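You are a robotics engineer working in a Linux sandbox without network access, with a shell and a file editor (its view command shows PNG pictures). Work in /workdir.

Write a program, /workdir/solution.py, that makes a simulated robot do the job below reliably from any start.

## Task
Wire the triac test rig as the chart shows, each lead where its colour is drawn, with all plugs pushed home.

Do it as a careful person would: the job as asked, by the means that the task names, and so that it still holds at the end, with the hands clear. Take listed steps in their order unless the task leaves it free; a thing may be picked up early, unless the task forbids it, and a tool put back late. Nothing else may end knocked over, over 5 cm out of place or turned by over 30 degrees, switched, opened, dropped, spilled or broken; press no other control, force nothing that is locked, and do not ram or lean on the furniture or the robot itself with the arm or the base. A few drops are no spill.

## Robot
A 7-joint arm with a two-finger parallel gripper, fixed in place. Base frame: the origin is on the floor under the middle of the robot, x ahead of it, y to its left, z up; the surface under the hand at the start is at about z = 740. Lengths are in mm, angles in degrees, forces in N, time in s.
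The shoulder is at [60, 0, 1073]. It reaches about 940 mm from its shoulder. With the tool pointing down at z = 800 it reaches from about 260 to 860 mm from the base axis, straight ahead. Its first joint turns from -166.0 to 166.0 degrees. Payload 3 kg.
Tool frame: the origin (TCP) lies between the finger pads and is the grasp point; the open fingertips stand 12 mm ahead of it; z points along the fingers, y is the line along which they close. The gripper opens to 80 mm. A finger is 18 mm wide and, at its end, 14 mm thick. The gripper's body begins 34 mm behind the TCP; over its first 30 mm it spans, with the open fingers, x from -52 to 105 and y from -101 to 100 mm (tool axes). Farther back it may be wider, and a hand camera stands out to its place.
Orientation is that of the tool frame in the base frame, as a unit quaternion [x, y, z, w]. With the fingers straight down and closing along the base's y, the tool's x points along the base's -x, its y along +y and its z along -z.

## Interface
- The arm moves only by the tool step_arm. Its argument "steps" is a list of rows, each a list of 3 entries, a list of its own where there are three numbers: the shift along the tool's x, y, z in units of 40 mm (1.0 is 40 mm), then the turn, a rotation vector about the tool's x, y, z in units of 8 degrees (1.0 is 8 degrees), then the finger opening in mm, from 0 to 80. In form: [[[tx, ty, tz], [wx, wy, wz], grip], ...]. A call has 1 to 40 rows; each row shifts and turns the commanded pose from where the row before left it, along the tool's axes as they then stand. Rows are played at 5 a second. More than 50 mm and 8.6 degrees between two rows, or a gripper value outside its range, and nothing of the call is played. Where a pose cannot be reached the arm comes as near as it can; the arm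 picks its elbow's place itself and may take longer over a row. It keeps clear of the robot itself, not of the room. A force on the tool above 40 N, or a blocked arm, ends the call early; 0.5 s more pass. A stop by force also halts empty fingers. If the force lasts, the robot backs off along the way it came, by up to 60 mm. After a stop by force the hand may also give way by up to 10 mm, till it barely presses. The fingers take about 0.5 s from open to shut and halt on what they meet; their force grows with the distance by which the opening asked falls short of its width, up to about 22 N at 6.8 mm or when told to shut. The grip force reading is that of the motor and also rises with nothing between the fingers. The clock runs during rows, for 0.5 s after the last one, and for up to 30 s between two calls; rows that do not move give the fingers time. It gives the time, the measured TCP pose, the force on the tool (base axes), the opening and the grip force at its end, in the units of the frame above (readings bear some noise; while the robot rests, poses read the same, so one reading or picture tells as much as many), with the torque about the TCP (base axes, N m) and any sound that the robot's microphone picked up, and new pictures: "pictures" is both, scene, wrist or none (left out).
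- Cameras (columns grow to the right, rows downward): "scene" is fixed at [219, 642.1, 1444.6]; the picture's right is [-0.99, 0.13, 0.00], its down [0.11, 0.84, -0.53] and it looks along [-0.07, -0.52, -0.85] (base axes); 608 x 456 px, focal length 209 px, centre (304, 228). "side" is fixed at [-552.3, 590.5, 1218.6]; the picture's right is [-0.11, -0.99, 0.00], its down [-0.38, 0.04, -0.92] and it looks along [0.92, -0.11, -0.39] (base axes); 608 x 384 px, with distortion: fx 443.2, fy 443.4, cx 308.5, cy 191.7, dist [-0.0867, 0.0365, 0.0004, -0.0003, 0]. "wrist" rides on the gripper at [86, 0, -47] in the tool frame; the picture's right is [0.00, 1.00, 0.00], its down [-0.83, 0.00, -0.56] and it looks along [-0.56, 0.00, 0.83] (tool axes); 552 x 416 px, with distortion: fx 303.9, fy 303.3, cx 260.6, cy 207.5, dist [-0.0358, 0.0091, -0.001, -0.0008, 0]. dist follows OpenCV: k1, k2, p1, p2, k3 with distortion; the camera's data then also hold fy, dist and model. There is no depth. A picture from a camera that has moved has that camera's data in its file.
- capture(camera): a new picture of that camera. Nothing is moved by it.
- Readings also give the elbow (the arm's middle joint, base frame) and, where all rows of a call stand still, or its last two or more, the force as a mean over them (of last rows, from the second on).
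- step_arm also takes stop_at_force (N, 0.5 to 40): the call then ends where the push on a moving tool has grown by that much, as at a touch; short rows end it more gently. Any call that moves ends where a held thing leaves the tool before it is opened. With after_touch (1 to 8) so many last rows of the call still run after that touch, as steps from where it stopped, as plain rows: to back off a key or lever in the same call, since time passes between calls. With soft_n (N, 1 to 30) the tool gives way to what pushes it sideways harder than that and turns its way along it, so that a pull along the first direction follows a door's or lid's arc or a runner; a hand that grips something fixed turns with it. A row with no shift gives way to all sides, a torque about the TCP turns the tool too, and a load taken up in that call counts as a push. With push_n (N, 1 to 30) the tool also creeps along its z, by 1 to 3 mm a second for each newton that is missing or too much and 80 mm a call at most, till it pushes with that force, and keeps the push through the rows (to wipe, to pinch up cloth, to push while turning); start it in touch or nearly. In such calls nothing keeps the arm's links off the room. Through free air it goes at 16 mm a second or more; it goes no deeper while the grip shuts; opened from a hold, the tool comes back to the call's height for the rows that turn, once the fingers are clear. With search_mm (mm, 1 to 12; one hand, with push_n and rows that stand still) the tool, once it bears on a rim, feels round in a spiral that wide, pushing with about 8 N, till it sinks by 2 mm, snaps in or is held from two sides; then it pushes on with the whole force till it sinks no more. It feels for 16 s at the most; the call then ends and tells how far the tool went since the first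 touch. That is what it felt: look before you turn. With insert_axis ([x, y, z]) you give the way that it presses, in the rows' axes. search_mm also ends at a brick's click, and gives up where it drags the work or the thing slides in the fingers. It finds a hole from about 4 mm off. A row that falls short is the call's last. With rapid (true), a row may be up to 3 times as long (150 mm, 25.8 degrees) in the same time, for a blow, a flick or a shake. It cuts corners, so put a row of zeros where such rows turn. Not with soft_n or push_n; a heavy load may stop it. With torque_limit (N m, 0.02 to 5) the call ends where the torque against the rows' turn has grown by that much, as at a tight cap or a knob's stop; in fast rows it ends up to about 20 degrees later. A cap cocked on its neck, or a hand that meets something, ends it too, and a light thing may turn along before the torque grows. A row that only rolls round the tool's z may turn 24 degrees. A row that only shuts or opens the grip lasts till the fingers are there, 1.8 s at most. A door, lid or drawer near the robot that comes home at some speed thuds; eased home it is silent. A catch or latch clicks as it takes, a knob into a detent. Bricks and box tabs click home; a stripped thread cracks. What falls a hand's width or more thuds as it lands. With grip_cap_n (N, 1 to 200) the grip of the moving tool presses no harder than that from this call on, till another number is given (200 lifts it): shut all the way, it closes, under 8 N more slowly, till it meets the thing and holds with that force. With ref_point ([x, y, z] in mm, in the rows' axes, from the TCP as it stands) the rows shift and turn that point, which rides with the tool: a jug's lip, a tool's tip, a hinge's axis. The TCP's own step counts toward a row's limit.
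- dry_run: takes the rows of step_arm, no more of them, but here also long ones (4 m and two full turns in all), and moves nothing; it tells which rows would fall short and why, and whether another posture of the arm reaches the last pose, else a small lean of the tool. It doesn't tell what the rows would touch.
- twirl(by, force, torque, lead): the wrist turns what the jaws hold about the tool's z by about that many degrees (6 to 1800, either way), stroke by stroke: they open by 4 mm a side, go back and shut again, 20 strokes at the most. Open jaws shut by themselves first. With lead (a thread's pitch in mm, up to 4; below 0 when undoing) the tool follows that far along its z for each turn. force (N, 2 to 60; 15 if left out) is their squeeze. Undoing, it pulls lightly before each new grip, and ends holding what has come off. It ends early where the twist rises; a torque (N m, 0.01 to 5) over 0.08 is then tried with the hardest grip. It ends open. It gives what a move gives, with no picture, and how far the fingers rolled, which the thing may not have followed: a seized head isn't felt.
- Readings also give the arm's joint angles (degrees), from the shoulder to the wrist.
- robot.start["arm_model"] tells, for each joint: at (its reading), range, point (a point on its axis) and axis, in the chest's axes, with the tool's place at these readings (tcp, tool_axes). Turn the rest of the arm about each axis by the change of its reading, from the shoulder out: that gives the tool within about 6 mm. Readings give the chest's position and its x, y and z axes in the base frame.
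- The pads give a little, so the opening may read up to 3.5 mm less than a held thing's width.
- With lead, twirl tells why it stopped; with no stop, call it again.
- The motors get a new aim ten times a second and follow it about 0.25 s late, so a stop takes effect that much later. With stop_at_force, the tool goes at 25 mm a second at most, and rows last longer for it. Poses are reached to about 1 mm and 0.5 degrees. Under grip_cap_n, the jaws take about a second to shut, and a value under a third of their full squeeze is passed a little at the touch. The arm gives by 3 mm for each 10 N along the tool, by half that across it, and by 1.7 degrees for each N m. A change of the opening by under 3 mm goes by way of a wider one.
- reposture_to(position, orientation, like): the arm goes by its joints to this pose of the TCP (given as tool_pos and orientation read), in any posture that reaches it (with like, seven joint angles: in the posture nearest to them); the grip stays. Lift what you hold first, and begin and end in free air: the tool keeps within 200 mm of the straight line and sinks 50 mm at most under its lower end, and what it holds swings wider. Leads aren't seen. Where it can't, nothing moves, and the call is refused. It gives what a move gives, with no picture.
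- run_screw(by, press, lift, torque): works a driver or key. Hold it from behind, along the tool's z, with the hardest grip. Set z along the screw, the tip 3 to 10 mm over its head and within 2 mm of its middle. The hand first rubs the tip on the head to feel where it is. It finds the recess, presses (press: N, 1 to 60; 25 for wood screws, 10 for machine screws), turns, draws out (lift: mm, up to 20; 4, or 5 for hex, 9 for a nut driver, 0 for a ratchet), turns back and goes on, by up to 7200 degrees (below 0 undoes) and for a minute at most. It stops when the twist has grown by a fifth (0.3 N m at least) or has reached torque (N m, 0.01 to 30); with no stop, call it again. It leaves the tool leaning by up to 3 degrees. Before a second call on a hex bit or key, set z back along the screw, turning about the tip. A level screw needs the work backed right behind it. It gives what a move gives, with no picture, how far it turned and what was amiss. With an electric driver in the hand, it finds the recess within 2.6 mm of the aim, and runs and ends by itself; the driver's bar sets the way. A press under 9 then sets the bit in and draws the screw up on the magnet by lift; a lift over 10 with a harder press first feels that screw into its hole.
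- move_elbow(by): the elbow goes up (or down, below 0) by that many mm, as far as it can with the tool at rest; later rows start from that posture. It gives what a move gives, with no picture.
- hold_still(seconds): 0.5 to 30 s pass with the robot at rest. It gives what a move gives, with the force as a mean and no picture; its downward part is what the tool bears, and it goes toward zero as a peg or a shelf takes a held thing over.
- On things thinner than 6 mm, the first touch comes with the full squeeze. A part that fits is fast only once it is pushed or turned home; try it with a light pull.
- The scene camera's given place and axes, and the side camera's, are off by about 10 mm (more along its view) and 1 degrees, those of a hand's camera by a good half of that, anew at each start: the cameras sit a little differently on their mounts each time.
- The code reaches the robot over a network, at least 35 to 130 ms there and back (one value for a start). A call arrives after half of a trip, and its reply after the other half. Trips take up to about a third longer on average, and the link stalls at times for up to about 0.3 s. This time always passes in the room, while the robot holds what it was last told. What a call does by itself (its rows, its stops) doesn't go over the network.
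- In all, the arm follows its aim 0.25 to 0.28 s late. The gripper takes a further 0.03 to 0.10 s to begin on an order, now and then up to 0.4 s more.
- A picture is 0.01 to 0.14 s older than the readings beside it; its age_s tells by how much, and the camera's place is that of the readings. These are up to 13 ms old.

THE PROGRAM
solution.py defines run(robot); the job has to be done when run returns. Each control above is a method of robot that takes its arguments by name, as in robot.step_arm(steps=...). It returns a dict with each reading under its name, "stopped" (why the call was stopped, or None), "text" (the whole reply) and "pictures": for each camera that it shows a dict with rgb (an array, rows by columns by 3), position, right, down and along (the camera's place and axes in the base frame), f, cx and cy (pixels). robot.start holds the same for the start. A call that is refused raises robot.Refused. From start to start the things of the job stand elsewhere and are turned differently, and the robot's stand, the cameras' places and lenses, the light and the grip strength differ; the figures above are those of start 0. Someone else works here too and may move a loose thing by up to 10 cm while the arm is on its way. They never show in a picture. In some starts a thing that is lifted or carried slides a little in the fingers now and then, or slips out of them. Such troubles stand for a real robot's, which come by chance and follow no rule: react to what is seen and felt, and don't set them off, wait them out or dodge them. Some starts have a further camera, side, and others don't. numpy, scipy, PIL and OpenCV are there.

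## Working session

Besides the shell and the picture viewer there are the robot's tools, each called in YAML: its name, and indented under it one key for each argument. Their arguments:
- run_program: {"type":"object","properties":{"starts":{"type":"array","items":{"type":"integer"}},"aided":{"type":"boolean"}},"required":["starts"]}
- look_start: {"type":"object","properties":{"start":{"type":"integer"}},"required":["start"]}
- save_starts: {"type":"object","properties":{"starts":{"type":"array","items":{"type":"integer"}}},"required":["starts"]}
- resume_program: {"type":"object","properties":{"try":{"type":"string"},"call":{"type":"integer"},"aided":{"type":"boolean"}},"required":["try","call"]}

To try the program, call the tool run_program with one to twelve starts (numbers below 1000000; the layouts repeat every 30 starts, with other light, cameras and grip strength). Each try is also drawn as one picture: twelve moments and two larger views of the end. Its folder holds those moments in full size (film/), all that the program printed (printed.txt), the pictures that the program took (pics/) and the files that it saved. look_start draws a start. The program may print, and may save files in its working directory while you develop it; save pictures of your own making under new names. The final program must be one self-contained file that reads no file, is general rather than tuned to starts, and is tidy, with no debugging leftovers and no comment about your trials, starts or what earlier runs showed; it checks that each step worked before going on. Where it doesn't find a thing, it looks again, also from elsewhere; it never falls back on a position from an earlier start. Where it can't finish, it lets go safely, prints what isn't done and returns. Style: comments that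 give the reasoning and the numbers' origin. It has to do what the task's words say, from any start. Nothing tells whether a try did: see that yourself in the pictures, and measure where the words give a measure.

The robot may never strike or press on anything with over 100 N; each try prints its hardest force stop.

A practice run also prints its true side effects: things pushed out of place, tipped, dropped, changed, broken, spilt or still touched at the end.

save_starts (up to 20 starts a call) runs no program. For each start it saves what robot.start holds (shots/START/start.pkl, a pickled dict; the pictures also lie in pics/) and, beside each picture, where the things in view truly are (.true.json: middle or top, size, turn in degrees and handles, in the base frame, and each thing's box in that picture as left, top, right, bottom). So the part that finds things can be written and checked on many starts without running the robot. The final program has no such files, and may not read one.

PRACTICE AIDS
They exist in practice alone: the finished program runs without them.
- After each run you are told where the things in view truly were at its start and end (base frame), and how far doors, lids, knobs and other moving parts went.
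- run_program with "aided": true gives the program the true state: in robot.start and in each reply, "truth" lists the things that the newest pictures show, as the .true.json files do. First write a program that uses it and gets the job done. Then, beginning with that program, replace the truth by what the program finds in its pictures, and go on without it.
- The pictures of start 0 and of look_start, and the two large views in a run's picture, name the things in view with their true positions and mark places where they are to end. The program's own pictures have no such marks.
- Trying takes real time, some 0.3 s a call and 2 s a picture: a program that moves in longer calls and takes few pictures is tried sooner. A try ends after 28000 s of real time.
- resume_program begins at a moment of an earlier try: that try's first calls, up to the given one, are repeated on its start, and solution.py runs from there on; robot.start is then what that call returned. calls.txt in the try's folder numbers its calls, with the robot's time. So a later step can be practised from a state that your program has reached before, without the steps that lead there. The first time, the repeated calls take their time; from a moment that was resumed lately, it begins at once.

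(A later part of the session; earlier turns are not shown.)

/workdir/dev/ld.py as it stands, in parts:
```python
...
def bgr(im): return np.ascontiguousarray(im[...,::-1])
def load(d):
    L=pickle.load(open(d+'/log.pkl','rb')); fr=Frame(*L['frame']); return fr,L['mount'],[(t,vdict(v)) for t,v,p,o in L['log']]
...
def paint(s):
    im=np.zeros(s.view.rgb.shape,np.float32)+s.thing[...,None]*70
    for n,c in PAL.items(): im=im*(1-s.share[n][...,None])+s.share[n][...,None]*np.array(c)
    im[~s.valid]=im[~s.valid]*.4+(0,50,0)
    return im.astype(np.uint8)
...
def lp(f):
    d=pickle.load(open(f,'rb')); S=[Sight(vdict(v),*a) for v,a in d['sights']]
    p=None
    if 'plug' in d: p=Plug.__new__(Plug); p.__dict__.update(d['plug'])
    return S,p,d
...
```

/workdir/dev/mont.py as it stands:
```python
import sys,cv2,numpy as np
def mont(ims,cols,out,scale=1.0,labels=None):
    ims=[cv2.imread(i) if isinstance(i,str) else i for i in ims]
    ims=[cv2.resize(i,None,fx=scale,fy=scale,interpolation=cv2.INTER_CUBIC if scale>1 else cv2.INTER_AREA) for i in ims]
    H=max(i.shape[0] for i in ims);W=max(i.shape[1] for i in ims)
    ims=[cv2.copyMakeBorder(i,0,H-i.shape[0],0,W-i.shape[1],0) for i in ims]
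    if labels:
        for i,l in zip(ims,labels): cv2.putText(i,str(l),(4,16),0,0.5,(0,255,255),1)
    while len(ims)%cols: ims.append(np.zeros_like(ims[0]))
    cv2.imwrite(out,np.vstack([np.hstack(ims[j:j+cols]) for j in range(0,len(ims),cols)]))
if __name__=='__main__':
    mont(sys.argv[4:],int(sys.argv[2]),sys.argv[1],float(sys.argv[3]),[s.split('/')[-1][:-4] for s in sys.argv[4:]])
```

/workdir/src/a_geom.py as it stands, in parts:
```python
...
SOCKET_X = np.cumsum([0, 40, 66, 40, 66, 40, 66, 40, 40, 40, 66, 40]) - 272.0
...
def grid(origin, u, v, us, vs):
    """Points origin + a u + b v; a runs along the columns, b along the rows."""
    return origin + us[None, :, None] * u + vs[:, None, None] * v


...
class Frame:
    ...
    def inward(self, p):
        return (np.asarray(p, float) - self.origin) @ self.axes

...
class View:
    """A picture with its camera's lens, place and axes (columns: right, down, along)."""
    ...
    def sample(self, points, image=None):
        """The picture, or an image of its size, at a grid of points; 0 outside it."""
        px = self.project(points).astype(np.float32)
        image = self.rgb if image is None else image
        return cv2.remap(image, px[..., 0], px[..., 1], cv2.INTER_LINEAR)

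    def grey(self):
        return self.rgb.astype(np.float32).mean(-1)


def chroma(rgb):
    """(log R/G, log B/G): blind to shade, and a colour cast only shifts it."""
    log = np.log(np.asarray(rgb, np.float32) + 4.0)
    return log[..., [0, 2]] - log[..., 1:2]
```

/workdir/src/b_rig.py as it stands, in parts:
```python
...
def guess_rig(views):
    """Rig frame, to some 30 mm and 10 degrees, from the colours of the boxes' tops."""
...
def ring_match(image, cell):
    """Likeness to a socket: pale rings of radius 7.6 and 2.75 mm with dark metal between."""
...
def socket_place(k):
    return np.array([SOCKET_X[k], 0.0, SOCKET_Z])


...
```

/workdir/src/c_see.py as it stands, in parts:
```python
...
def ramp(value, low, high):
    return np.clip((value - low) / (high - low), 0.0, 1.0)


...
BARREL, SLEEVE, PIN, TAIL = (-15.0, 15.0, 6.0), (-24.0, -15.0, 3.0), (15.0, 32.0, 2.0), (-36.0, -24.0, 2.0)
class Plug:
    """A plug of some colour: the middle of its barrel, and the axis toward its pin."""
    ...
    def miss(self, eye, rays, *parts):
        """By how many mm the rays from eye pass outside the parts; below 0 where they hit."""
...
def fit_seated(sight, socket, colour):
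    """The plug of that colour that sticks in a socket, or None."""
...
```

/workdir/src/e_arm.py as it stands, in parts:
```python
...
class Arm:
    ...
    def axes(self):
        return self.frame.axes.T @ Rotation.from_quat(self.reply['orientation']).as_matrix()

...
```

View /workdir/v/m.png

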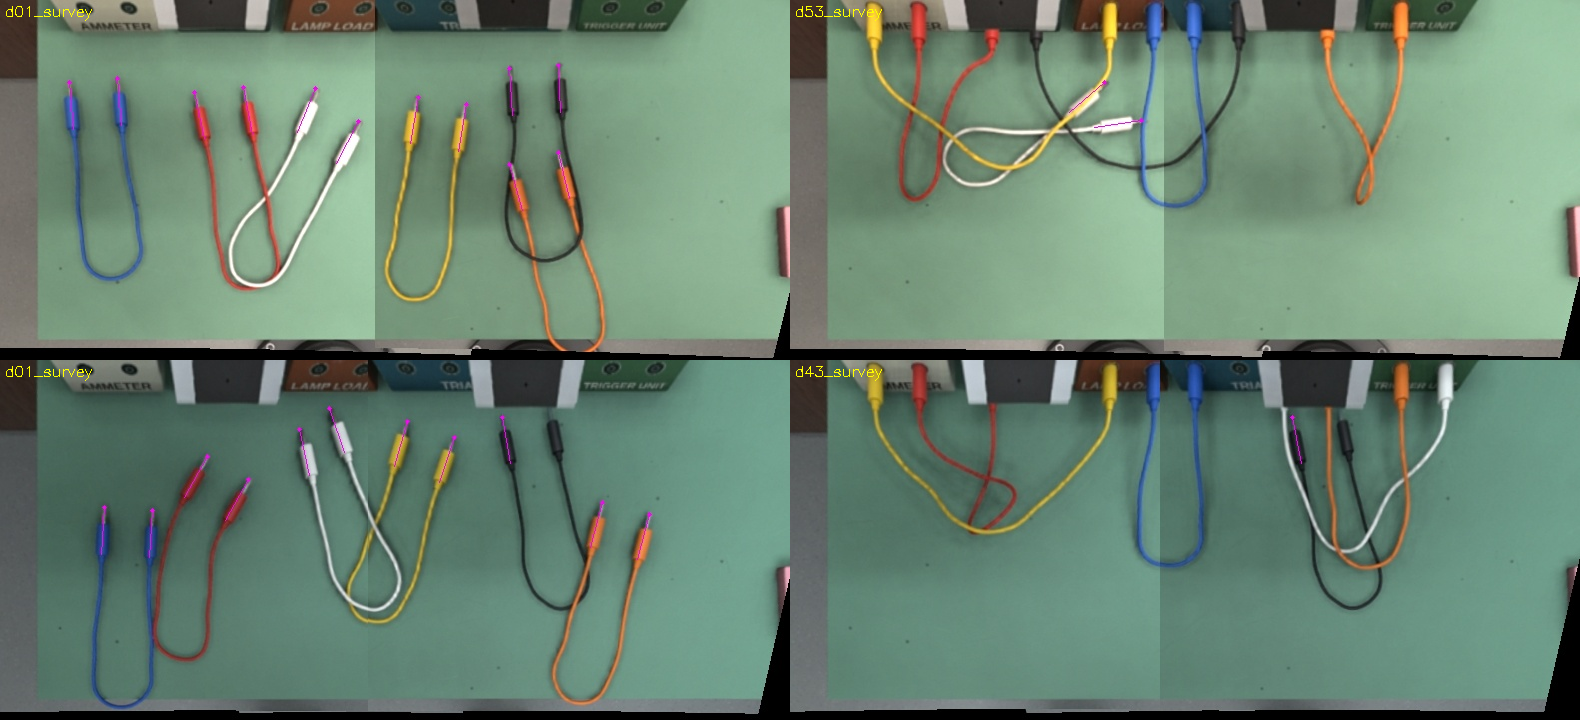

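```bash
cd /workdir; python - <<'E'
import cv2,glob,sys
sys.path.insert(0,'dev')
from mont import *
fs=sorted(glob.glob('runs/010_start0/d*ready.jpg')+glob.glob('runs/010_start0/d*nosnap.jpg'))+sorted(glob.glob('runs/010_start4/d*ready.jpg'))[:4]
ims=[cv2.imread(f) for f in fs]
print(ims[0].shape)
mont([i[30:250,241:341] for i in ims],8,'v/m.png',2.0,[f[-13:-4] for f in fs])
E
```

```text
(416, 552, 3)
```

View /workdir/v/m.png

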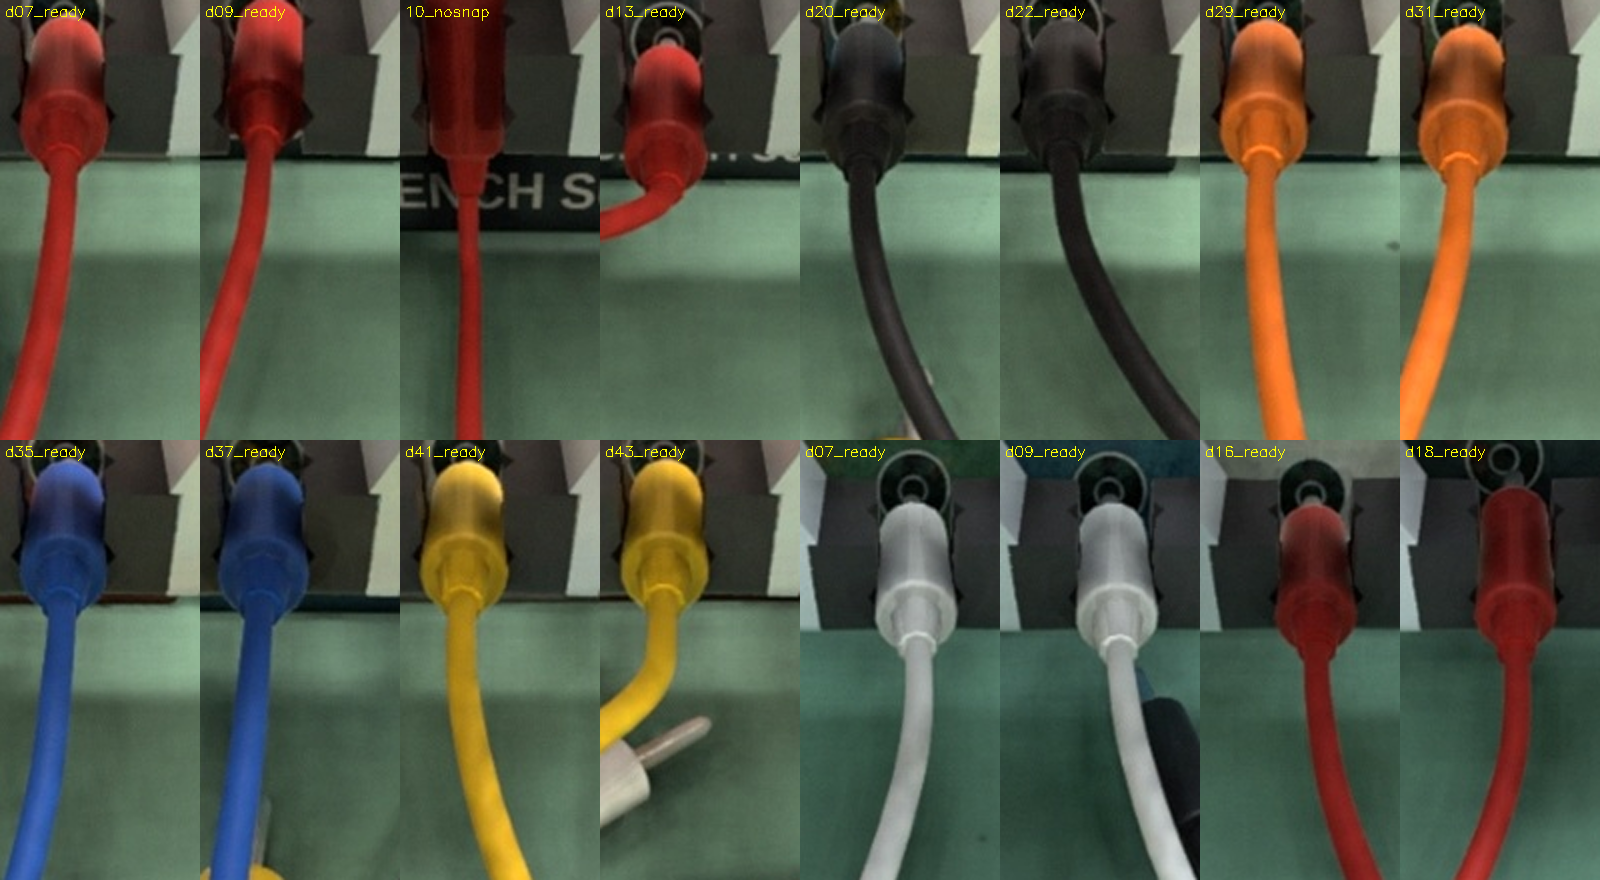

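```bash
cd /workdir/dev; cat > t10.py <<'E'
from ld import *
ims=[]
for f in ['010_start0/d07_ready','010_start0/d09_ready','010_start0/d10_nosnap','010_start0/d13_ready','010_start4/d16_ready','010_start4/d18_ready']:
    S,_,d=lp('../runs/'+f+'.pkl'); s=S[0]; pos,axes,op=d['sights'][0][1]
    v=s.view; rgb=v.rgb.astype(np.float32); ch=chroma(rgb); own=ramp(ch[...,0],0.3,0.8)
    eye=(v.pos-pos)@axes; rays=s.rays@axes
    # gap between fingers
    def model(p):
        a=np.radians(p[2]); ax=np.array([-np.cos(a),0,np.sin(a)])
        return Plug('red',np.array([p[0],p[3],p[1]]),ax)
    win=(slice(250,416),slice(220,300)); R=rays[win]; O=own[win]
    def res(p,b):
        m=model(p); must=ramp(-m.miss(eye,R,BARREL,SLEEVE),-b,b); may=ramp(-m.miss(eye,R,(-60,-24,5)),-b,b)
        return (O-np.clip(O,must,np.maximum(must,may))).ravel()
    best=None
    for a0 in (10,-10,-50):
        p=np.array([-3,8,a0,0.])
        for b in (2,.8,.4): r=least_squares(res,p,args=(b,)); p=r.x
        if best is None or r.cost<best.cost: best=r
    p=best.x; J=best.jac; print(f,p,best.cost,np.sqrt(np.diag(np.linalg.inv(J.T@J)))*.3,'tilt',np.degrees(np.arcsin(axes[1,2])))
    im=np.clip(bgr(v.rgb)*1.8,0,255).astype(np.uint8); k=3; im=cv2.resize(im,None,fx=k,fy=k,interpolation=cv2.INTER_CUBIC)
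    m=cv2.resize(model(p).miss(eye,rays,BARREL,SLEEVE,PIN).astype(np.float32),None,fx=k,fy=k)
    cs,_=cv2.findContours((m<0).astype(np.uint8),cv2.RETR_LIST,cv2.CHAIN_APPROX_NONE); cv2.drawContours(im,cs,-1,(0,255,0),1)
    ims.append(im[250*k:,220*k:300*k][::-1,::-1].copy())
mont(ims,6,'../v/m.png')
E
python t10.py; grep -n -A12 't=10[5-9]\|t=11[0-9]' ../runs/010_start0/moves.txt | cut -c1-220 | sed -n 1,40p
```

```text
010_start0/d07_ready [-1.19  4.61 14.03 -0.99] 51.61993664707282 [0.22 0.13 0.16 0.01] tilt 9.756237849553367
010_start0/d09_ready [-11.57   6.84  10.43  -1.02] 43.35668265065524 [0.15 0.08 0.12 0.01] tilt 9.733670202757844
41:      t=105.3 [-153.5 -176.5   34.7] F[ 0.4  0.  -0.3] op 23.8 [] None []
42:      t=107.1 [-152.1 -171.3   15.7] F[-0.6  0.6  0.3] op 23.8 ['stop_at_force'] None []
43:      t=108.0 [-152.7 -171.9   14.5] F[-0.5 -0.4  2.6] op 24.1 [] None []
44:      t=109.3 [-153.2 -172.    14.6] F[ 0. -0.  3.] op 11.2 [] None []
45:      t=112.0 [-165.9  -46.3   42.1] F[ 0.4 -2.5 -0.1] op 11.2 [] None []
46:      t=112.8 [-165.1  -46.7   43.1] F[-0.3 -3.5 -1.6] op 11.2 [] None []
47:      t=113.5 [-165.6  -46.3   42.9] F[ 2.4 -4.9  0.6] op 11.2 [] None []
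48:      t=114.3 [-165.3  -46.3   43.1] F[ 1.7 -7.2 -0.1] op 11.2 [] None []
49:      t=115.8 [-166.1  -46.3   43. ] F[ 0.  -1.1 -0.9] op 11.2 ['stop_at_force'] stopped in row 3: the force on the tool changed by as much as was asked; the commanded pose now lies on the row's line, as far along as 
50-      t=131.6 [-164.3  -15.2   40.9] F[-0.1 -6.4 -0.9] op 11.6 ['push_n', 'search_mm', 'insert_axis'] stopped in row 2: it sank and bears again, or is held from two sides; the commanded pose is now the measured one ['
51-      t=132.8 [-164.5  -14.1   39.6] F[  2.8 -11.7   1.6] op 11.6 ['stop_at_force'] None []
52-      t=135.2 [-166.1  -41.3   44.4] F[ 1.  -0.3  0.3] op 11.6 [] None []
53-      t=138.6 [-166.7 -153.    32.4] F[0.1 0.4 6.5] op 11.6 [] None []
54-      t=139.8 [-166.9 -152.9   32. ] F[-0.  1.  6.] op 11.6 ['stop_at_force'] stopped in row 3: the force on the tool changed by as much as was asked; the commanded pose now lies on the row's line, as far along as the
55-      t=142.3 [-168.  -153.2   33.8] F[0.3 0.1 0.1] op 19.8 [] None []
56-      t=143.3 [-165.1 -167.6   98.6] F[ 0.1  0.3 -0.2] op 19.8 [] None []
57-      t=144.7 [-151.3 -148.7  248.3] F[ 0.1  0.1 -0.4] op 0.0 [] None []
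58-      t=147.3 [ 152.2 -150.4  246. ] F[-0.5 -0.1 -0.4] op 0.0 [] None []
59-      t=157.6 [-188.6 -106.   104. ] F[-0.2  0.9  0.8] op 0.0 [] None []
60-      t=159.6 [-212.9 -190.7  101.7] F[ 1.5  0.2 -0.5] op 0.0 [] None []
61-      t=161.4 [-100.7 -125.3  102.9] F[-0.1  0.1  0.4] op 0.0 [] None []Traceback (most recent call last):
  File "/workdir/dev/t10.py", line 20, in <module>
    p=best.x; J=best.jac; print(f,p,best.cost,np.sqrt(np.diag(np.linalg.inv(J.T@J)))*.3,'tilt',np.degrees(np.arcsin(axes[1,2])))
                                                              ~~~~~~~~~~~~~^^^^^^^
    ainv = _umath_linalg.inv(a, signature=signature)
    raise LinAlgError("Singular matrix")
numpy.linalg.LinAlgError: Singular matrix
```

View /workdir/v/m.png

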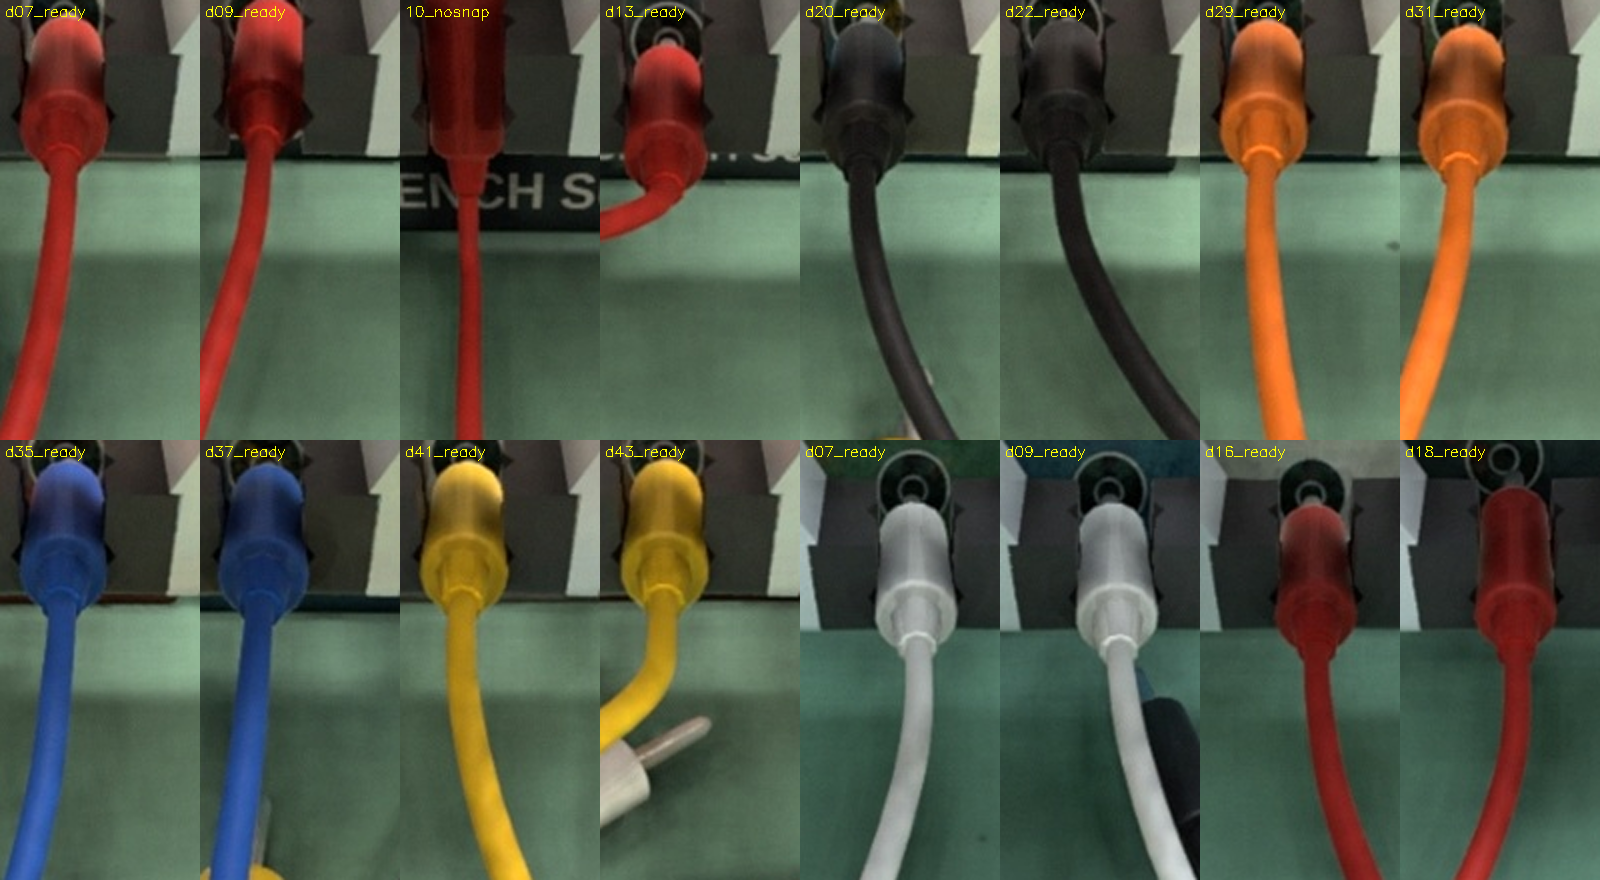

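```bash
cd /workdir; grep -B4 -A1 'snap' runs/010_start4/moves.txt | cut -c1-330 | sed -n 1,28p; grep -B5 -A1 'snap' runs/010_start0/moves.txt | cut -c1-420 | sed -n 17,24p; sed -n 50p runs/010_start0/moves.txt; ls runs/010_start4/ | grep -v '^d[0-9]'; cat runs/010_start4/printed.txt
```

```text
      t=82.3 [273.4 -47.3  42.9] F[-0.1  0.1  0.6] op 11.4 [] None []
      t=83.1 [272.9 -45.4  41.2] F[-0.6  0.1  0.2] op 11.4 [] None []
      t=83.9 [271.7 -45.8  41.4] F[ 0.1 -0.2  0.1] op 11.4 [] None []
      t=86.6 [271.8 -29.2  41.5] F[ 1.  -2.3  0. ] op 11.4 ['stop_at_force'] None []
      t=88.9 [271.9 -20.4  41.3] F[-0.  -1.4  0.4] op 11.4 ['stop_at_force'] stopped in row 9: the force on the tool changed by as much as was asked; the commanded pose now lies on the row's line, as far along as the tool got ['heard: snap', "stopped in row 9: the force on the tool changed by as much as was asked; the commanded 
      t=90.1 [271.7 -19.8  41.9] F[-0.1 -0.  -0.1] op 22.4 [] None []
--
      t=109.4 [127.3 -43.1  43.5] F[ 0.4  1.3 -0.1] op 11.4 [] None []
      t=110.2 [125.6 -45.9  39.6] F[ 0.1  0.1 -1.4] op 11.4 [] None []
      t=110.9 [126.  -44.7  41.8] F[ 0.4  1.  -0.8] op 11.4 [] None []
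      t=113.3 [126.4 -30.3  40.7] F[ 1.2 -0.8  2.6] op 11.4 ['stop_at_force'] None []
      t=115.6 [126.1 -20.3  40.9] F[ 0.7 -2.3  2.3] op 11.4 ['stop_at_force'] stopped in row 9: the force on the tool changed by as much as was asked; the commanded pose now lies on the row's line, as far along as the tool got ['heard: snap', "stopped in row 9: the force on the tool changed by as much as was asked; the commanded
      t=116.8 [125.4 -19.7  40.1] F[-0.1 -0.3  0.6] op 22.5 [] None []
--
      t=164.9 [-230.9  -45.    43. ] F[ 1.3  0.4 -0.8] op 11.4 [] None []
      t=165.7 [-232.9  -45.9   43.1] F[-0.5  0.  -0.6] op 11.4 [] None []
      t=166.4 [-232.   -45.4   42.8] F[-0.1  0.6 -0.2] op 11.4 [] None []
      t=168.8 [-232.2  -30.5   41.9] F[ 0.4 -1.8 -2.4] op 11.4 ['stop_at_force'] None []
      t=170.9 [-232.1  -20.4   42.3] F[-0.4 -0.9 -3.3] op 11.4 ['stop_at_force'] stopped in row 8: the force on the tool changed by as much as was asked; the commanded pose now lies on the row's line, as far along as the tool got ['heard: snap', "stopped in row 8: the force on the tool changed by as much as was asked; the comman
      t=172.1 [-232.3  -20.5   44.1] F[ 0.3  0.  -0.6] op 22.2 [] None []
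--
      t=194.6 [-166.5  -44.2   39.5] F[0.5 0.2 0.9] op 11.5 [] None []
      t=195.3 [-165.6  -45.7   39.2] F[ 0.1  1.  -0.5] op 11.5 [] None []
      t=196.4 [-164.8  -44.5   39.7] F[-0.5  0.5  0.2] op 11.5 [] None []
      t=198.8 [-166.2  -31.5   40.2] F[-2.3 -3.1  0.3] op 11.5 ['stop_at_force'] None []
      t=201.2 [-166.3  -19.9   40.5] F[-1.   0.5 -1.9] op 11.5 ['stop_at_force'] stopped in row 9: the force on the tool changed by as much as was asked; the commanded pose now lies on the row's line, as far along as the tool got ['heard: snap', "stopped in row 9: the force on the tool changed by as much as was asked; the comman
      t=202.3 [-166.5  -20.    41.7] F[ 0.1  0.5 -0.3] op 22.5 [] None []
--
      t=232.8 [ 85.1 -47.1  44.5] F[ 0.3 -1.4  0.5] op 11.2 [] None ['stops so far: 1, the hardest at 40 N']
      t=233.6 [ 86.2 -46.1  45.9] F[-0.3 -0.8 -0.6] op 11.2 [] None ['stops so far: 1, the hardest at 40 N']
      t=234.4 [ 85.9 -46.3  43.6] F[ 0.4 -0.1 -0.2] op 11.2 [] None ['stops so far: 1, the hardest at 40 N']
      t=236.7 [ 85.6 -37.9  44.3] F[-0.4 -1.5 -0.1] op 11.2 ['stop_at_force'] stopped in row 6: the force on the tool changed by as much as was asked; the commanded pose now lies on the row's line, as far along as the tool got ['stops so far: 1, the hardest at 40 N', "stopped in row 6: the force on the tool changed by as much as was asked; the commanded pose now lies on the row's line, as far along as the tool got"]
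      t=241.3 [ 84.9 -24.   42.6] F[-0.1 -5.7 -0.6] op 11.2 ['push_n', 'search_mm', 'insert_axis'] stopped in row 2: it sank and bears again, or is held from two sides; the commanded pose is now the measured one ['the tool went since the first touch: [9.1, 10.0, -1.5]', 'stops so far: 1, the hardest at 40 N', 'stopped in row 2: it sank and bears again, or is held from two sides; the commanded pose is now the measured
      t=243.1 [ 84.9 -19.9  42.5] F[-0.   0.3  0.4] op 11.2 ['stop_at_force'] stopped in row 6: the force on the tool changed by as much as was asked; the commanded pose now lies on the row's line, as far along as the tool got ['heard: snap', 'stops so far: 1, the hardest at 40 N', "stopped in row 6: the force on the tool changed by as much as was asked; the commanded pose now lies on the row's line, as far along as 
      t=244.3 [ 85.  -20.   42.5] F[-0.1 -0.1  0.2] op 22.6 [] None ['stops so far: 1, the hardest at 40 N']
--
      t=131.6 [-164.3  -15.2   40.9] F[-0.1 -6.4 -0.9] op 11.6 ['push_n', 'search_mm', 'insert_axis'] stopped in row 2: it sank and bears again, or is held from two sides; the commanded pose is now the measured one ['the tool went since the first touch: [23.9, 19.8, -3.8]', 'stopped in row 2: it sank and bears again, or is held from two sides; the commanded pose is now the measured one']
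calls.txt
film
film.png
moves.txt
note.txt
pics
printed.txt
solution.py
taken [0, 1, 2, 4, 5, 6, 8, 9, 10, 11]
```

```bash
cd /workdir; python - <<'E'
import json,pickle,numpy as np,sys
sys.path.insert(0,'dev')
from ld import *
for st in range(30):
    T=json.load(open(f'shots/{st}/pics/000_scene.true.json'))['things']
    d=pickle.load(open(f'shots/{st}/start.pkl','rb'))
    fr=guess_rig([View(p) for p in d['pictures'].values()])
    print(st,fr.origin[:2],fr.turn,'base in rig',fr.inward([0,0,0])[:2], list(d['pictures']))
    if st==0: print([ (t['name']) for t in T])
E
```

```text
0 [337.03 594.12] -48.0 base in rig [ 216. -648.] ['scene', 'wrist', 'side']
['red lead', 'red plug', 'red plug', 'yellow lead', 'yellow plug', 'yellow plug', 'blue lead', 'blue plug', 'blue plug', 'black lead', 'black plug', 'black plug', 'white lead', 'white plug', 'white plug', 'orange lead']
1 [655.3  188.54] -96.0 base in rig [ 256. -632.] ['scene', 'wrist', 'side']
2 [358.5  636.23] -54.0 base in rig [ 304. -664.] ['scene', 'wrist', 'side']
3 [299.81 560.03] -45.0 base in rig [ 184. -608.] ['scene', 'wrist', 'side']
4 [808.  80.] -90.0 base in rig [  80. -808.] ['scene', 'wrist', 'side']
5 [431.01 637.26] -51.0 base in rig [ 224. -736.] ['scene', 'wrist', 'side']
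6 [600. 184.] -90.0 base in rig [ 184. -600.] ['scene', 'wrist', 'side']
7 [461.83 497.51] -51.0 base in rig [  96. -672.] ['scene', 'wrist', 'side']
8 [251.99 592.91] -48.0 base in rig [ 272. -584.] ['scene', 'wrist', 'side']
9 [404.22 579.27] -48.0 base in rig [ 160. -688.] ['scene', 'wrist', 'side']
10 [361.4  626.83] -48.0 base in rig [ 224. -688.] ['scene', 'wrist', 'side']
11 [327.53 520.97] -48.0 base in rig [ 168. -592.] ['scene', 'wrist', 'side']
12 [435.58 480.83] -45.0 base in rig [  32. -648.] ['scene', 'wrist', 'side']
13 [299.81 627.91] -45.0 base in rig [ 232. -656.] ['scene', 'wrist', 'side']
14 [333.75 593.97] -45.0 base in rig [ 184. -656.] ['scene', 'wrist', 'side']
15 [648. 240.] -90.0 base in rig [ 240. -648.] ['scene', 'wrist', 'side']
16 [434.54 617.33] -48.0 base in rig [ 168. -736.] ['scene', 'wrist', 'side']
17 [419.07 620.91] -54.0 base in rig [ 256. -704.] ['scene', 'wrist', 'side']
18 [294.16 543.06] -45.0 base in rig [ 176. -592.] ['scene', 'wrist', 'side']
19 [435.58 616.6 ] -45.0 base in rig [ 128. -744.] ['scene', 'wrist', 'side']
20 [328.1 577. ] -45.0 base in rig [ 176. -640.] ['scene', 'wrist', 'side']
21 [437.28 555.03] -54.0 base in rig [ 192. -680.] ['scene', 'wrist', 'side']
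22 [483.74 559.12] -54.0 base in rig [ 168. -720.] ['scene', 'wrist', 'side']
23 [345.56 626.83] -54.0 base in rig [ 304. -648.] ['scene', 'wrist', 'side']
24 [339.41 520.43] -45.0 base in rig [ 128. -608.] ['scene', 'wrist', 'side']
25 [331.08 588.76] -48.0 base in rig [ 216. -640.] ['scene', 'wrist', 'side']
26 [357.89 596.24] -54.0 base in rig [ 272. -640.] ['scene', 'wrist', 'side']
27 [435.13 628.63] -48.0 base in rig [ 176. -744.] ['scene', 'wrist', 'side']
28 [407.29 588.31] -45.0 base in rig [ 128. -704.] ['scene', 'wrist', 'side']
29 [317.62 586.61] -51.0 base in rig [ 256. -616.] ['scene', 'wrist', 'side']
```

```bash
cd /workdir/dev; cat > t11.py <<'E'
from ld import *
W=['yellow', 'red', 'red', 'black', 'yellow', 'blue', 'blue', 'black', 'white', 'orange', 'orange', 'white']
for f in ['010_start0/d53_survey','010_start0/d38_survey','010_start4/d43_survey','010_start4/d19_survey','010_start4/d01_survey']:
    S,_,d=lp('../runs/'+f+'.pkl'); print(f,sorted(d['taken']))
    for s in S:
        r=[]
        for k in range(12):
            p=fit_seated(s,k,W[k])
            if p: r.append('%d:(%.1f,%.1f,%.2f)'%(k,p.centre[0]-SOCKET_X[k],p.centre[1],p.fit))
        print('  ',s.view.pos,' '.join(r))
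S,_,d=lp('../runs/010_start4/d43_survey.pkl')
mont([bgr(s.view.rgb)[::-1,::-1] for s in S]+[paint(s)[::-1,::-1] for s in S],2,'../v/m.png',1.3)
E
python t11.py
```

```text
010_start0/d53_survey [0, 1, 2, 3, 4, 5, 6, 7, 9, 10]
   [-146.3  -213.88  317.4 ] 0:(-0.4,-16.6,0.77) 1:(-0.4,-15.3,0.66) 4:(-0.2,-15.3,0.75) 5:(-0.2,-13.7,0.77) 6:(0.0,-14.5,0.76) 7:(0.2,-11.0,0.56)
   [ 153.65 -215.52  317.69] 3:(-0.4,-14.5,0.74) 4:(-0.9,-14.8,0.74) 5:(-0.7,-14.3,0.73) 6:(-0.2,-14.6,0.71) 10:(-0.2,-14.1,0.75)
010_start0/d38_survey [1, 2, 3, 5, 6, 7, 9, 10]
   [ 153.58 -215.02  314.4 ] 3:(-0.1,-14.4,0.71) 5:(-0.3,-14.2,0.75) 6:(0.1,-14.6,0.71) 10:(-0.1,-14.1,0.76)
   [-147.5  -216.48  320.71] 1:(-0.3,-14.9,0.68) 2:(-0.9,-15.5,0.61) 5:(-0.2,-14.2,0.77) 6:(-0.2,-15.0,0.77) 7:(-0.2,-12.5,0.65)
010_start4/d43_survey [0, 1, 2, 4, 5, 6, 8, 9, 10, 11]
   [-149.91 -210.53  326.6 ] 0:(-0.0,-15.6,0.75) 5:(-0.1,-14.0,0.73) 6:(0.1,-14.1,0.79) 8:(0.6,-14.4,0.67)
   [ 148.91 -211.25  323.51] 2:(0.1,-14.1,0.76) 4:(-0.4,-14.9,0.76) 5:(-0.3,-14.5,0.78)
010_start4/d19_survey [1, 2, 8, 11]
   [-150.53 -209.39  326.  ] 
   [ 149.14 -212.36  328.8 ] 2:(0.1,-14.3,0.75) 11:(0.4,-14.4,0.53)
010_start4/d01_survey []
   [ 146.32 -211.25  324.79] 
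   [-150.75 -208.36  328.88] 
```

View /workdir/v/m.png

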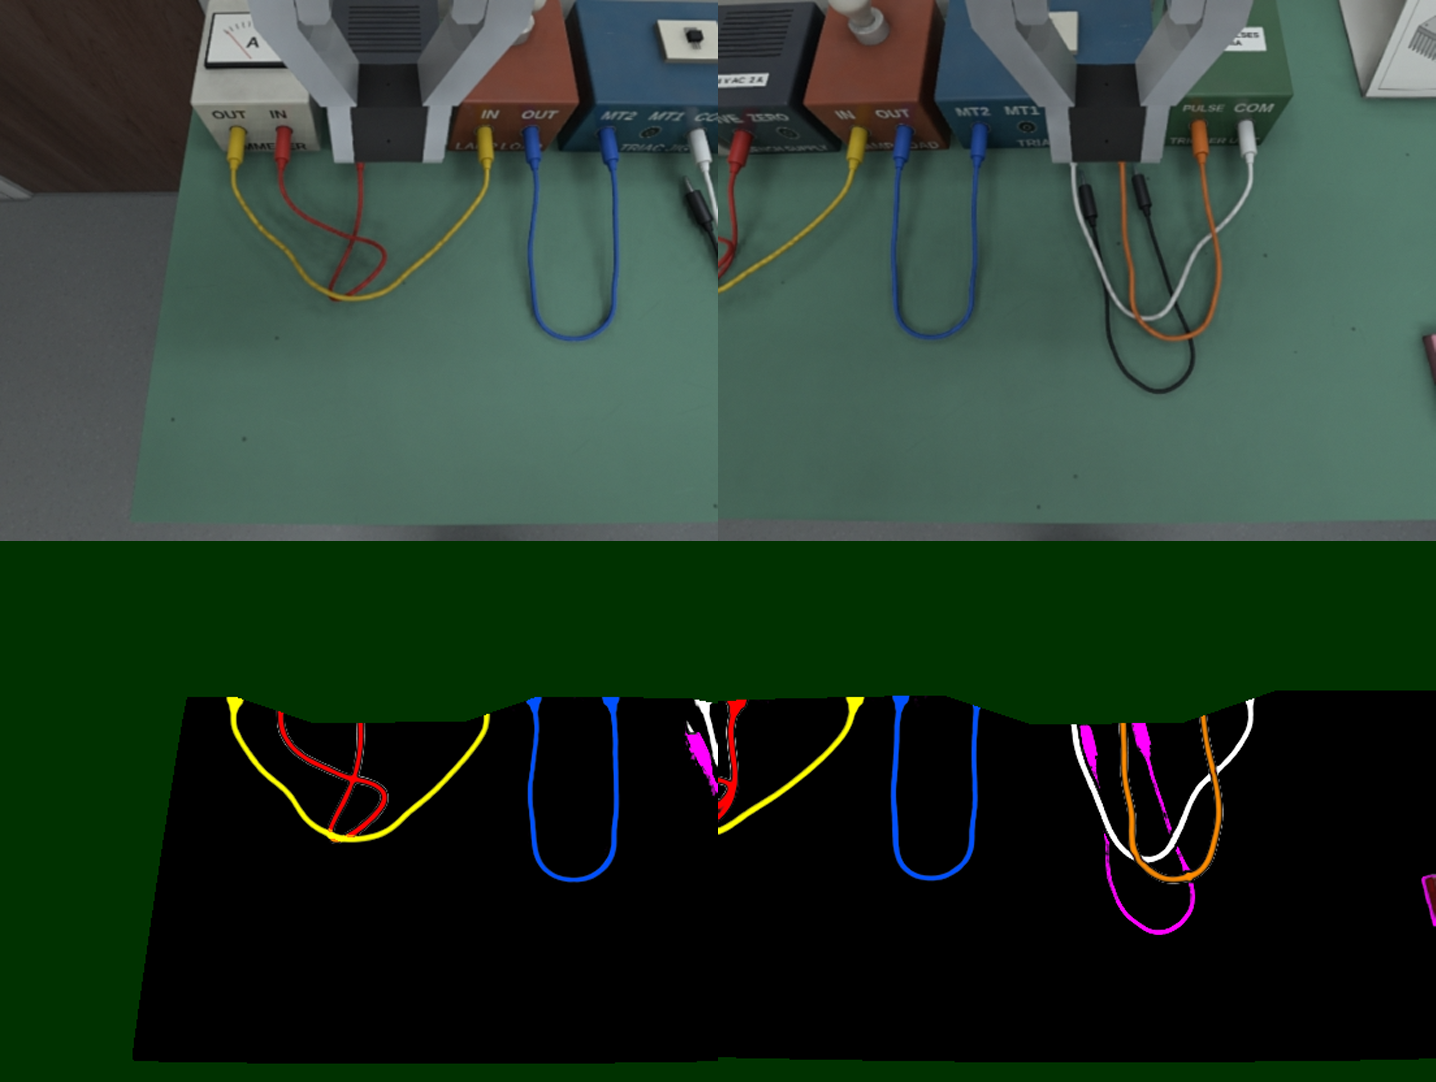

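```bash
cd /workdir/dev; cat > t12.py <<'E'
from ld import *
import time
for f in ['010_start0/d53_survey','010_start0/d38_survey','010_start0/d01_survey','010_start4/d43_survey','010_start4/d19_survey','010_start4/d01_survey','010_start4/d39_grasp','010_start0/d45_grasp']:
    S,_,d=lp('../runs/'+f+'.pkl'); print(f,sorted(d.get('taken',[])))
    for s in S:
        r=[]; view=s.view; cell=.25; reach=2; grey=view.grey()
        span = np.arange(-round((8.5 + reach) / cell), round((8.5 + reach) / cell) + 1) * cell
        for k in range(12):
            score = ring_match(view.sample(grid(socket_place(k), X, Z, span, span), grey), cell)
            r.append('%d:%.2f'%(k,score.max()))
        print('  ',s.view.pos,' '.join(r))
E
python t12.py
```

```text
010_start0/d53_survey [0, 1, 2, 3, 4, 5, 6, 7, 9, 10]
   [-146.3  -213.88  317.4 ] 0:0.03 1:0.42 2:0.10 3:0.08 4:-0.12 5:-0.07 6:-0.02 7:0.31 8:0.73 9:0.30 10:0.00 11:0.00
   [ 153.65 -215.52  317.69] 0:0.00 1:0.00 2:0.29 3:0.21 4:-0.05 5:-0.07 6:-0.15 7:0.19 8:-0.06 9:0.30 10:-0.17 11:0.83
010_start0/d38_survey [1, 2, 3, 5, 6, 7, 9, 10]
   [ 153.58 -215.02  314.4 ] 0:0.00 1:0.00 2:0.30 3:0.23 4:0.83 5:-0.09 6:-0.17 7:0.26 8:0.06 9:0.30 10:-0.14 11:0.83
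   [-147.5  -216.48  320.71] 0:0.83 1:0.43 2:-0.06 3:0.05 4:0.84 5:-0.08 6:-0.05 7:0.32 8:0.76 9:0.28 10:0.00 11:0.00
010_start0/d01_survey []
   [ 154.09 -215.81  318.02] 0:0.00 1:0.00 2:0.30 3:0.78 4:0.80 5:0.81 6:0.85 7:0.72 8:0.18 9:0.20 10:0.84 11:0.84
   [-145.24 -212.81  316.59] 0:0.82 1:0.83 2:0.04 3:0.07 4:0.84 5:0.83 6:0.80 7:0.79 8:0.78 9:0.30 10:0.00 11:0.00
010_start4/d43_survey [0, 1, 2, 4, 5, 6, 8, 9, 10, 11]
   [-149.91 -210.53  326.6 ] 0:0.22 1:0.61 2:0.30 3:-0.08 4:-0.12 5:-0.05 6:-0.01 7:0.78 8:-0.05 9:0.00 10:0.00 11:0.00
   [ 148.91 -211.25  323.51] 0:0.00 1:0.00 2:-0.02 3:0.77 4:-0.06 5:-0.08 6:-0.14 7:0.84 8:0.29 9:0.14 10:-0.16 11:-0.13
010_start4/d19_survey [1, 2, 8, 11]
   [-150.53 -209.39  326.  ] 0:0.82 1:0.60 2:0.12 3:0.05 4:0.82 5:0.81 6:0.80 7:0.79 8:-0.05 9:0.00 10:0.00 11:0.00
   [ 149.14 -212.36  328.8 ] 0:0.00 1:0.00 2:-0.04 3:0.79 4:0.79 5:0.82 6:0.79 7:0.84 8:0.19 9:0.08 10:0.82 11:-0.10
010_start4/d01_survey []
   [ 146.32 -211.25  324.79] 0:0.00 1:0.00 2:0.77 3:0.79 4:0.78 5:0.83 6:0.80 7:0.84 8:0.25 9:0.05 10:0.81 11:0.82
   [-150.75 -208.36  328.88] 0:0.82 1:0.82 2:0.27 3:0.16 4:0.83 5:0.83 6:0.78 7:0.80 8:0.77 9:0.00 10:0.00 11:0.00
010_start4/d39_grasp []
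   [ 146.85 -120.83  172.44] 0:0.00 1:0.00 2:0.00 3:0.00 4:0.03 5:0.17 6:0.17 7:0.91 8:0.23 9:0.31 10:0.00 11:0.11
   [  96.19 -194.11  141.82] 0:0.00 1:0.00 2:0.18 3:0.91 4:0.00 5:0.01 6:0.22 7:-0.03 8:-0.15 9:-0.03 10:0.29 11:0.00
   [ 220.86 -168.37  146.24] 0:0.00 1:0.00 2:0.00 3:0.00 4:0.00 5:0.14 6:0.07 7:0.93 8:-0.08 9:-0.13 10:-0.18 11:-0.09
010_start0/d45_grasp []
   [-101.04 -113.74  168.79] 0:0.00 1:0.00 2:0.29 3:0.74 4:0.14 5:-0.03 6:0.08 7:0.31 8:0.00 9:0.00 10:0.00 11:0.00
   [-188.35 -149.66  137.15] 0:0.00 1:0.27 2:-0.11 3:0.42 4:0.03 5:0.13 6:0.14 7:0.35 8:0.79 9:0.15 10:0.30 11:0.00
   [ -82.63 -218.16  137.15] 0:0.00 1:0.00 2:0.00 3:0.56 4:-0.12 5:-0.02 6:0.25 7:-0.02 8:0.90 9:0.05 10:0.07 11:0.50
```

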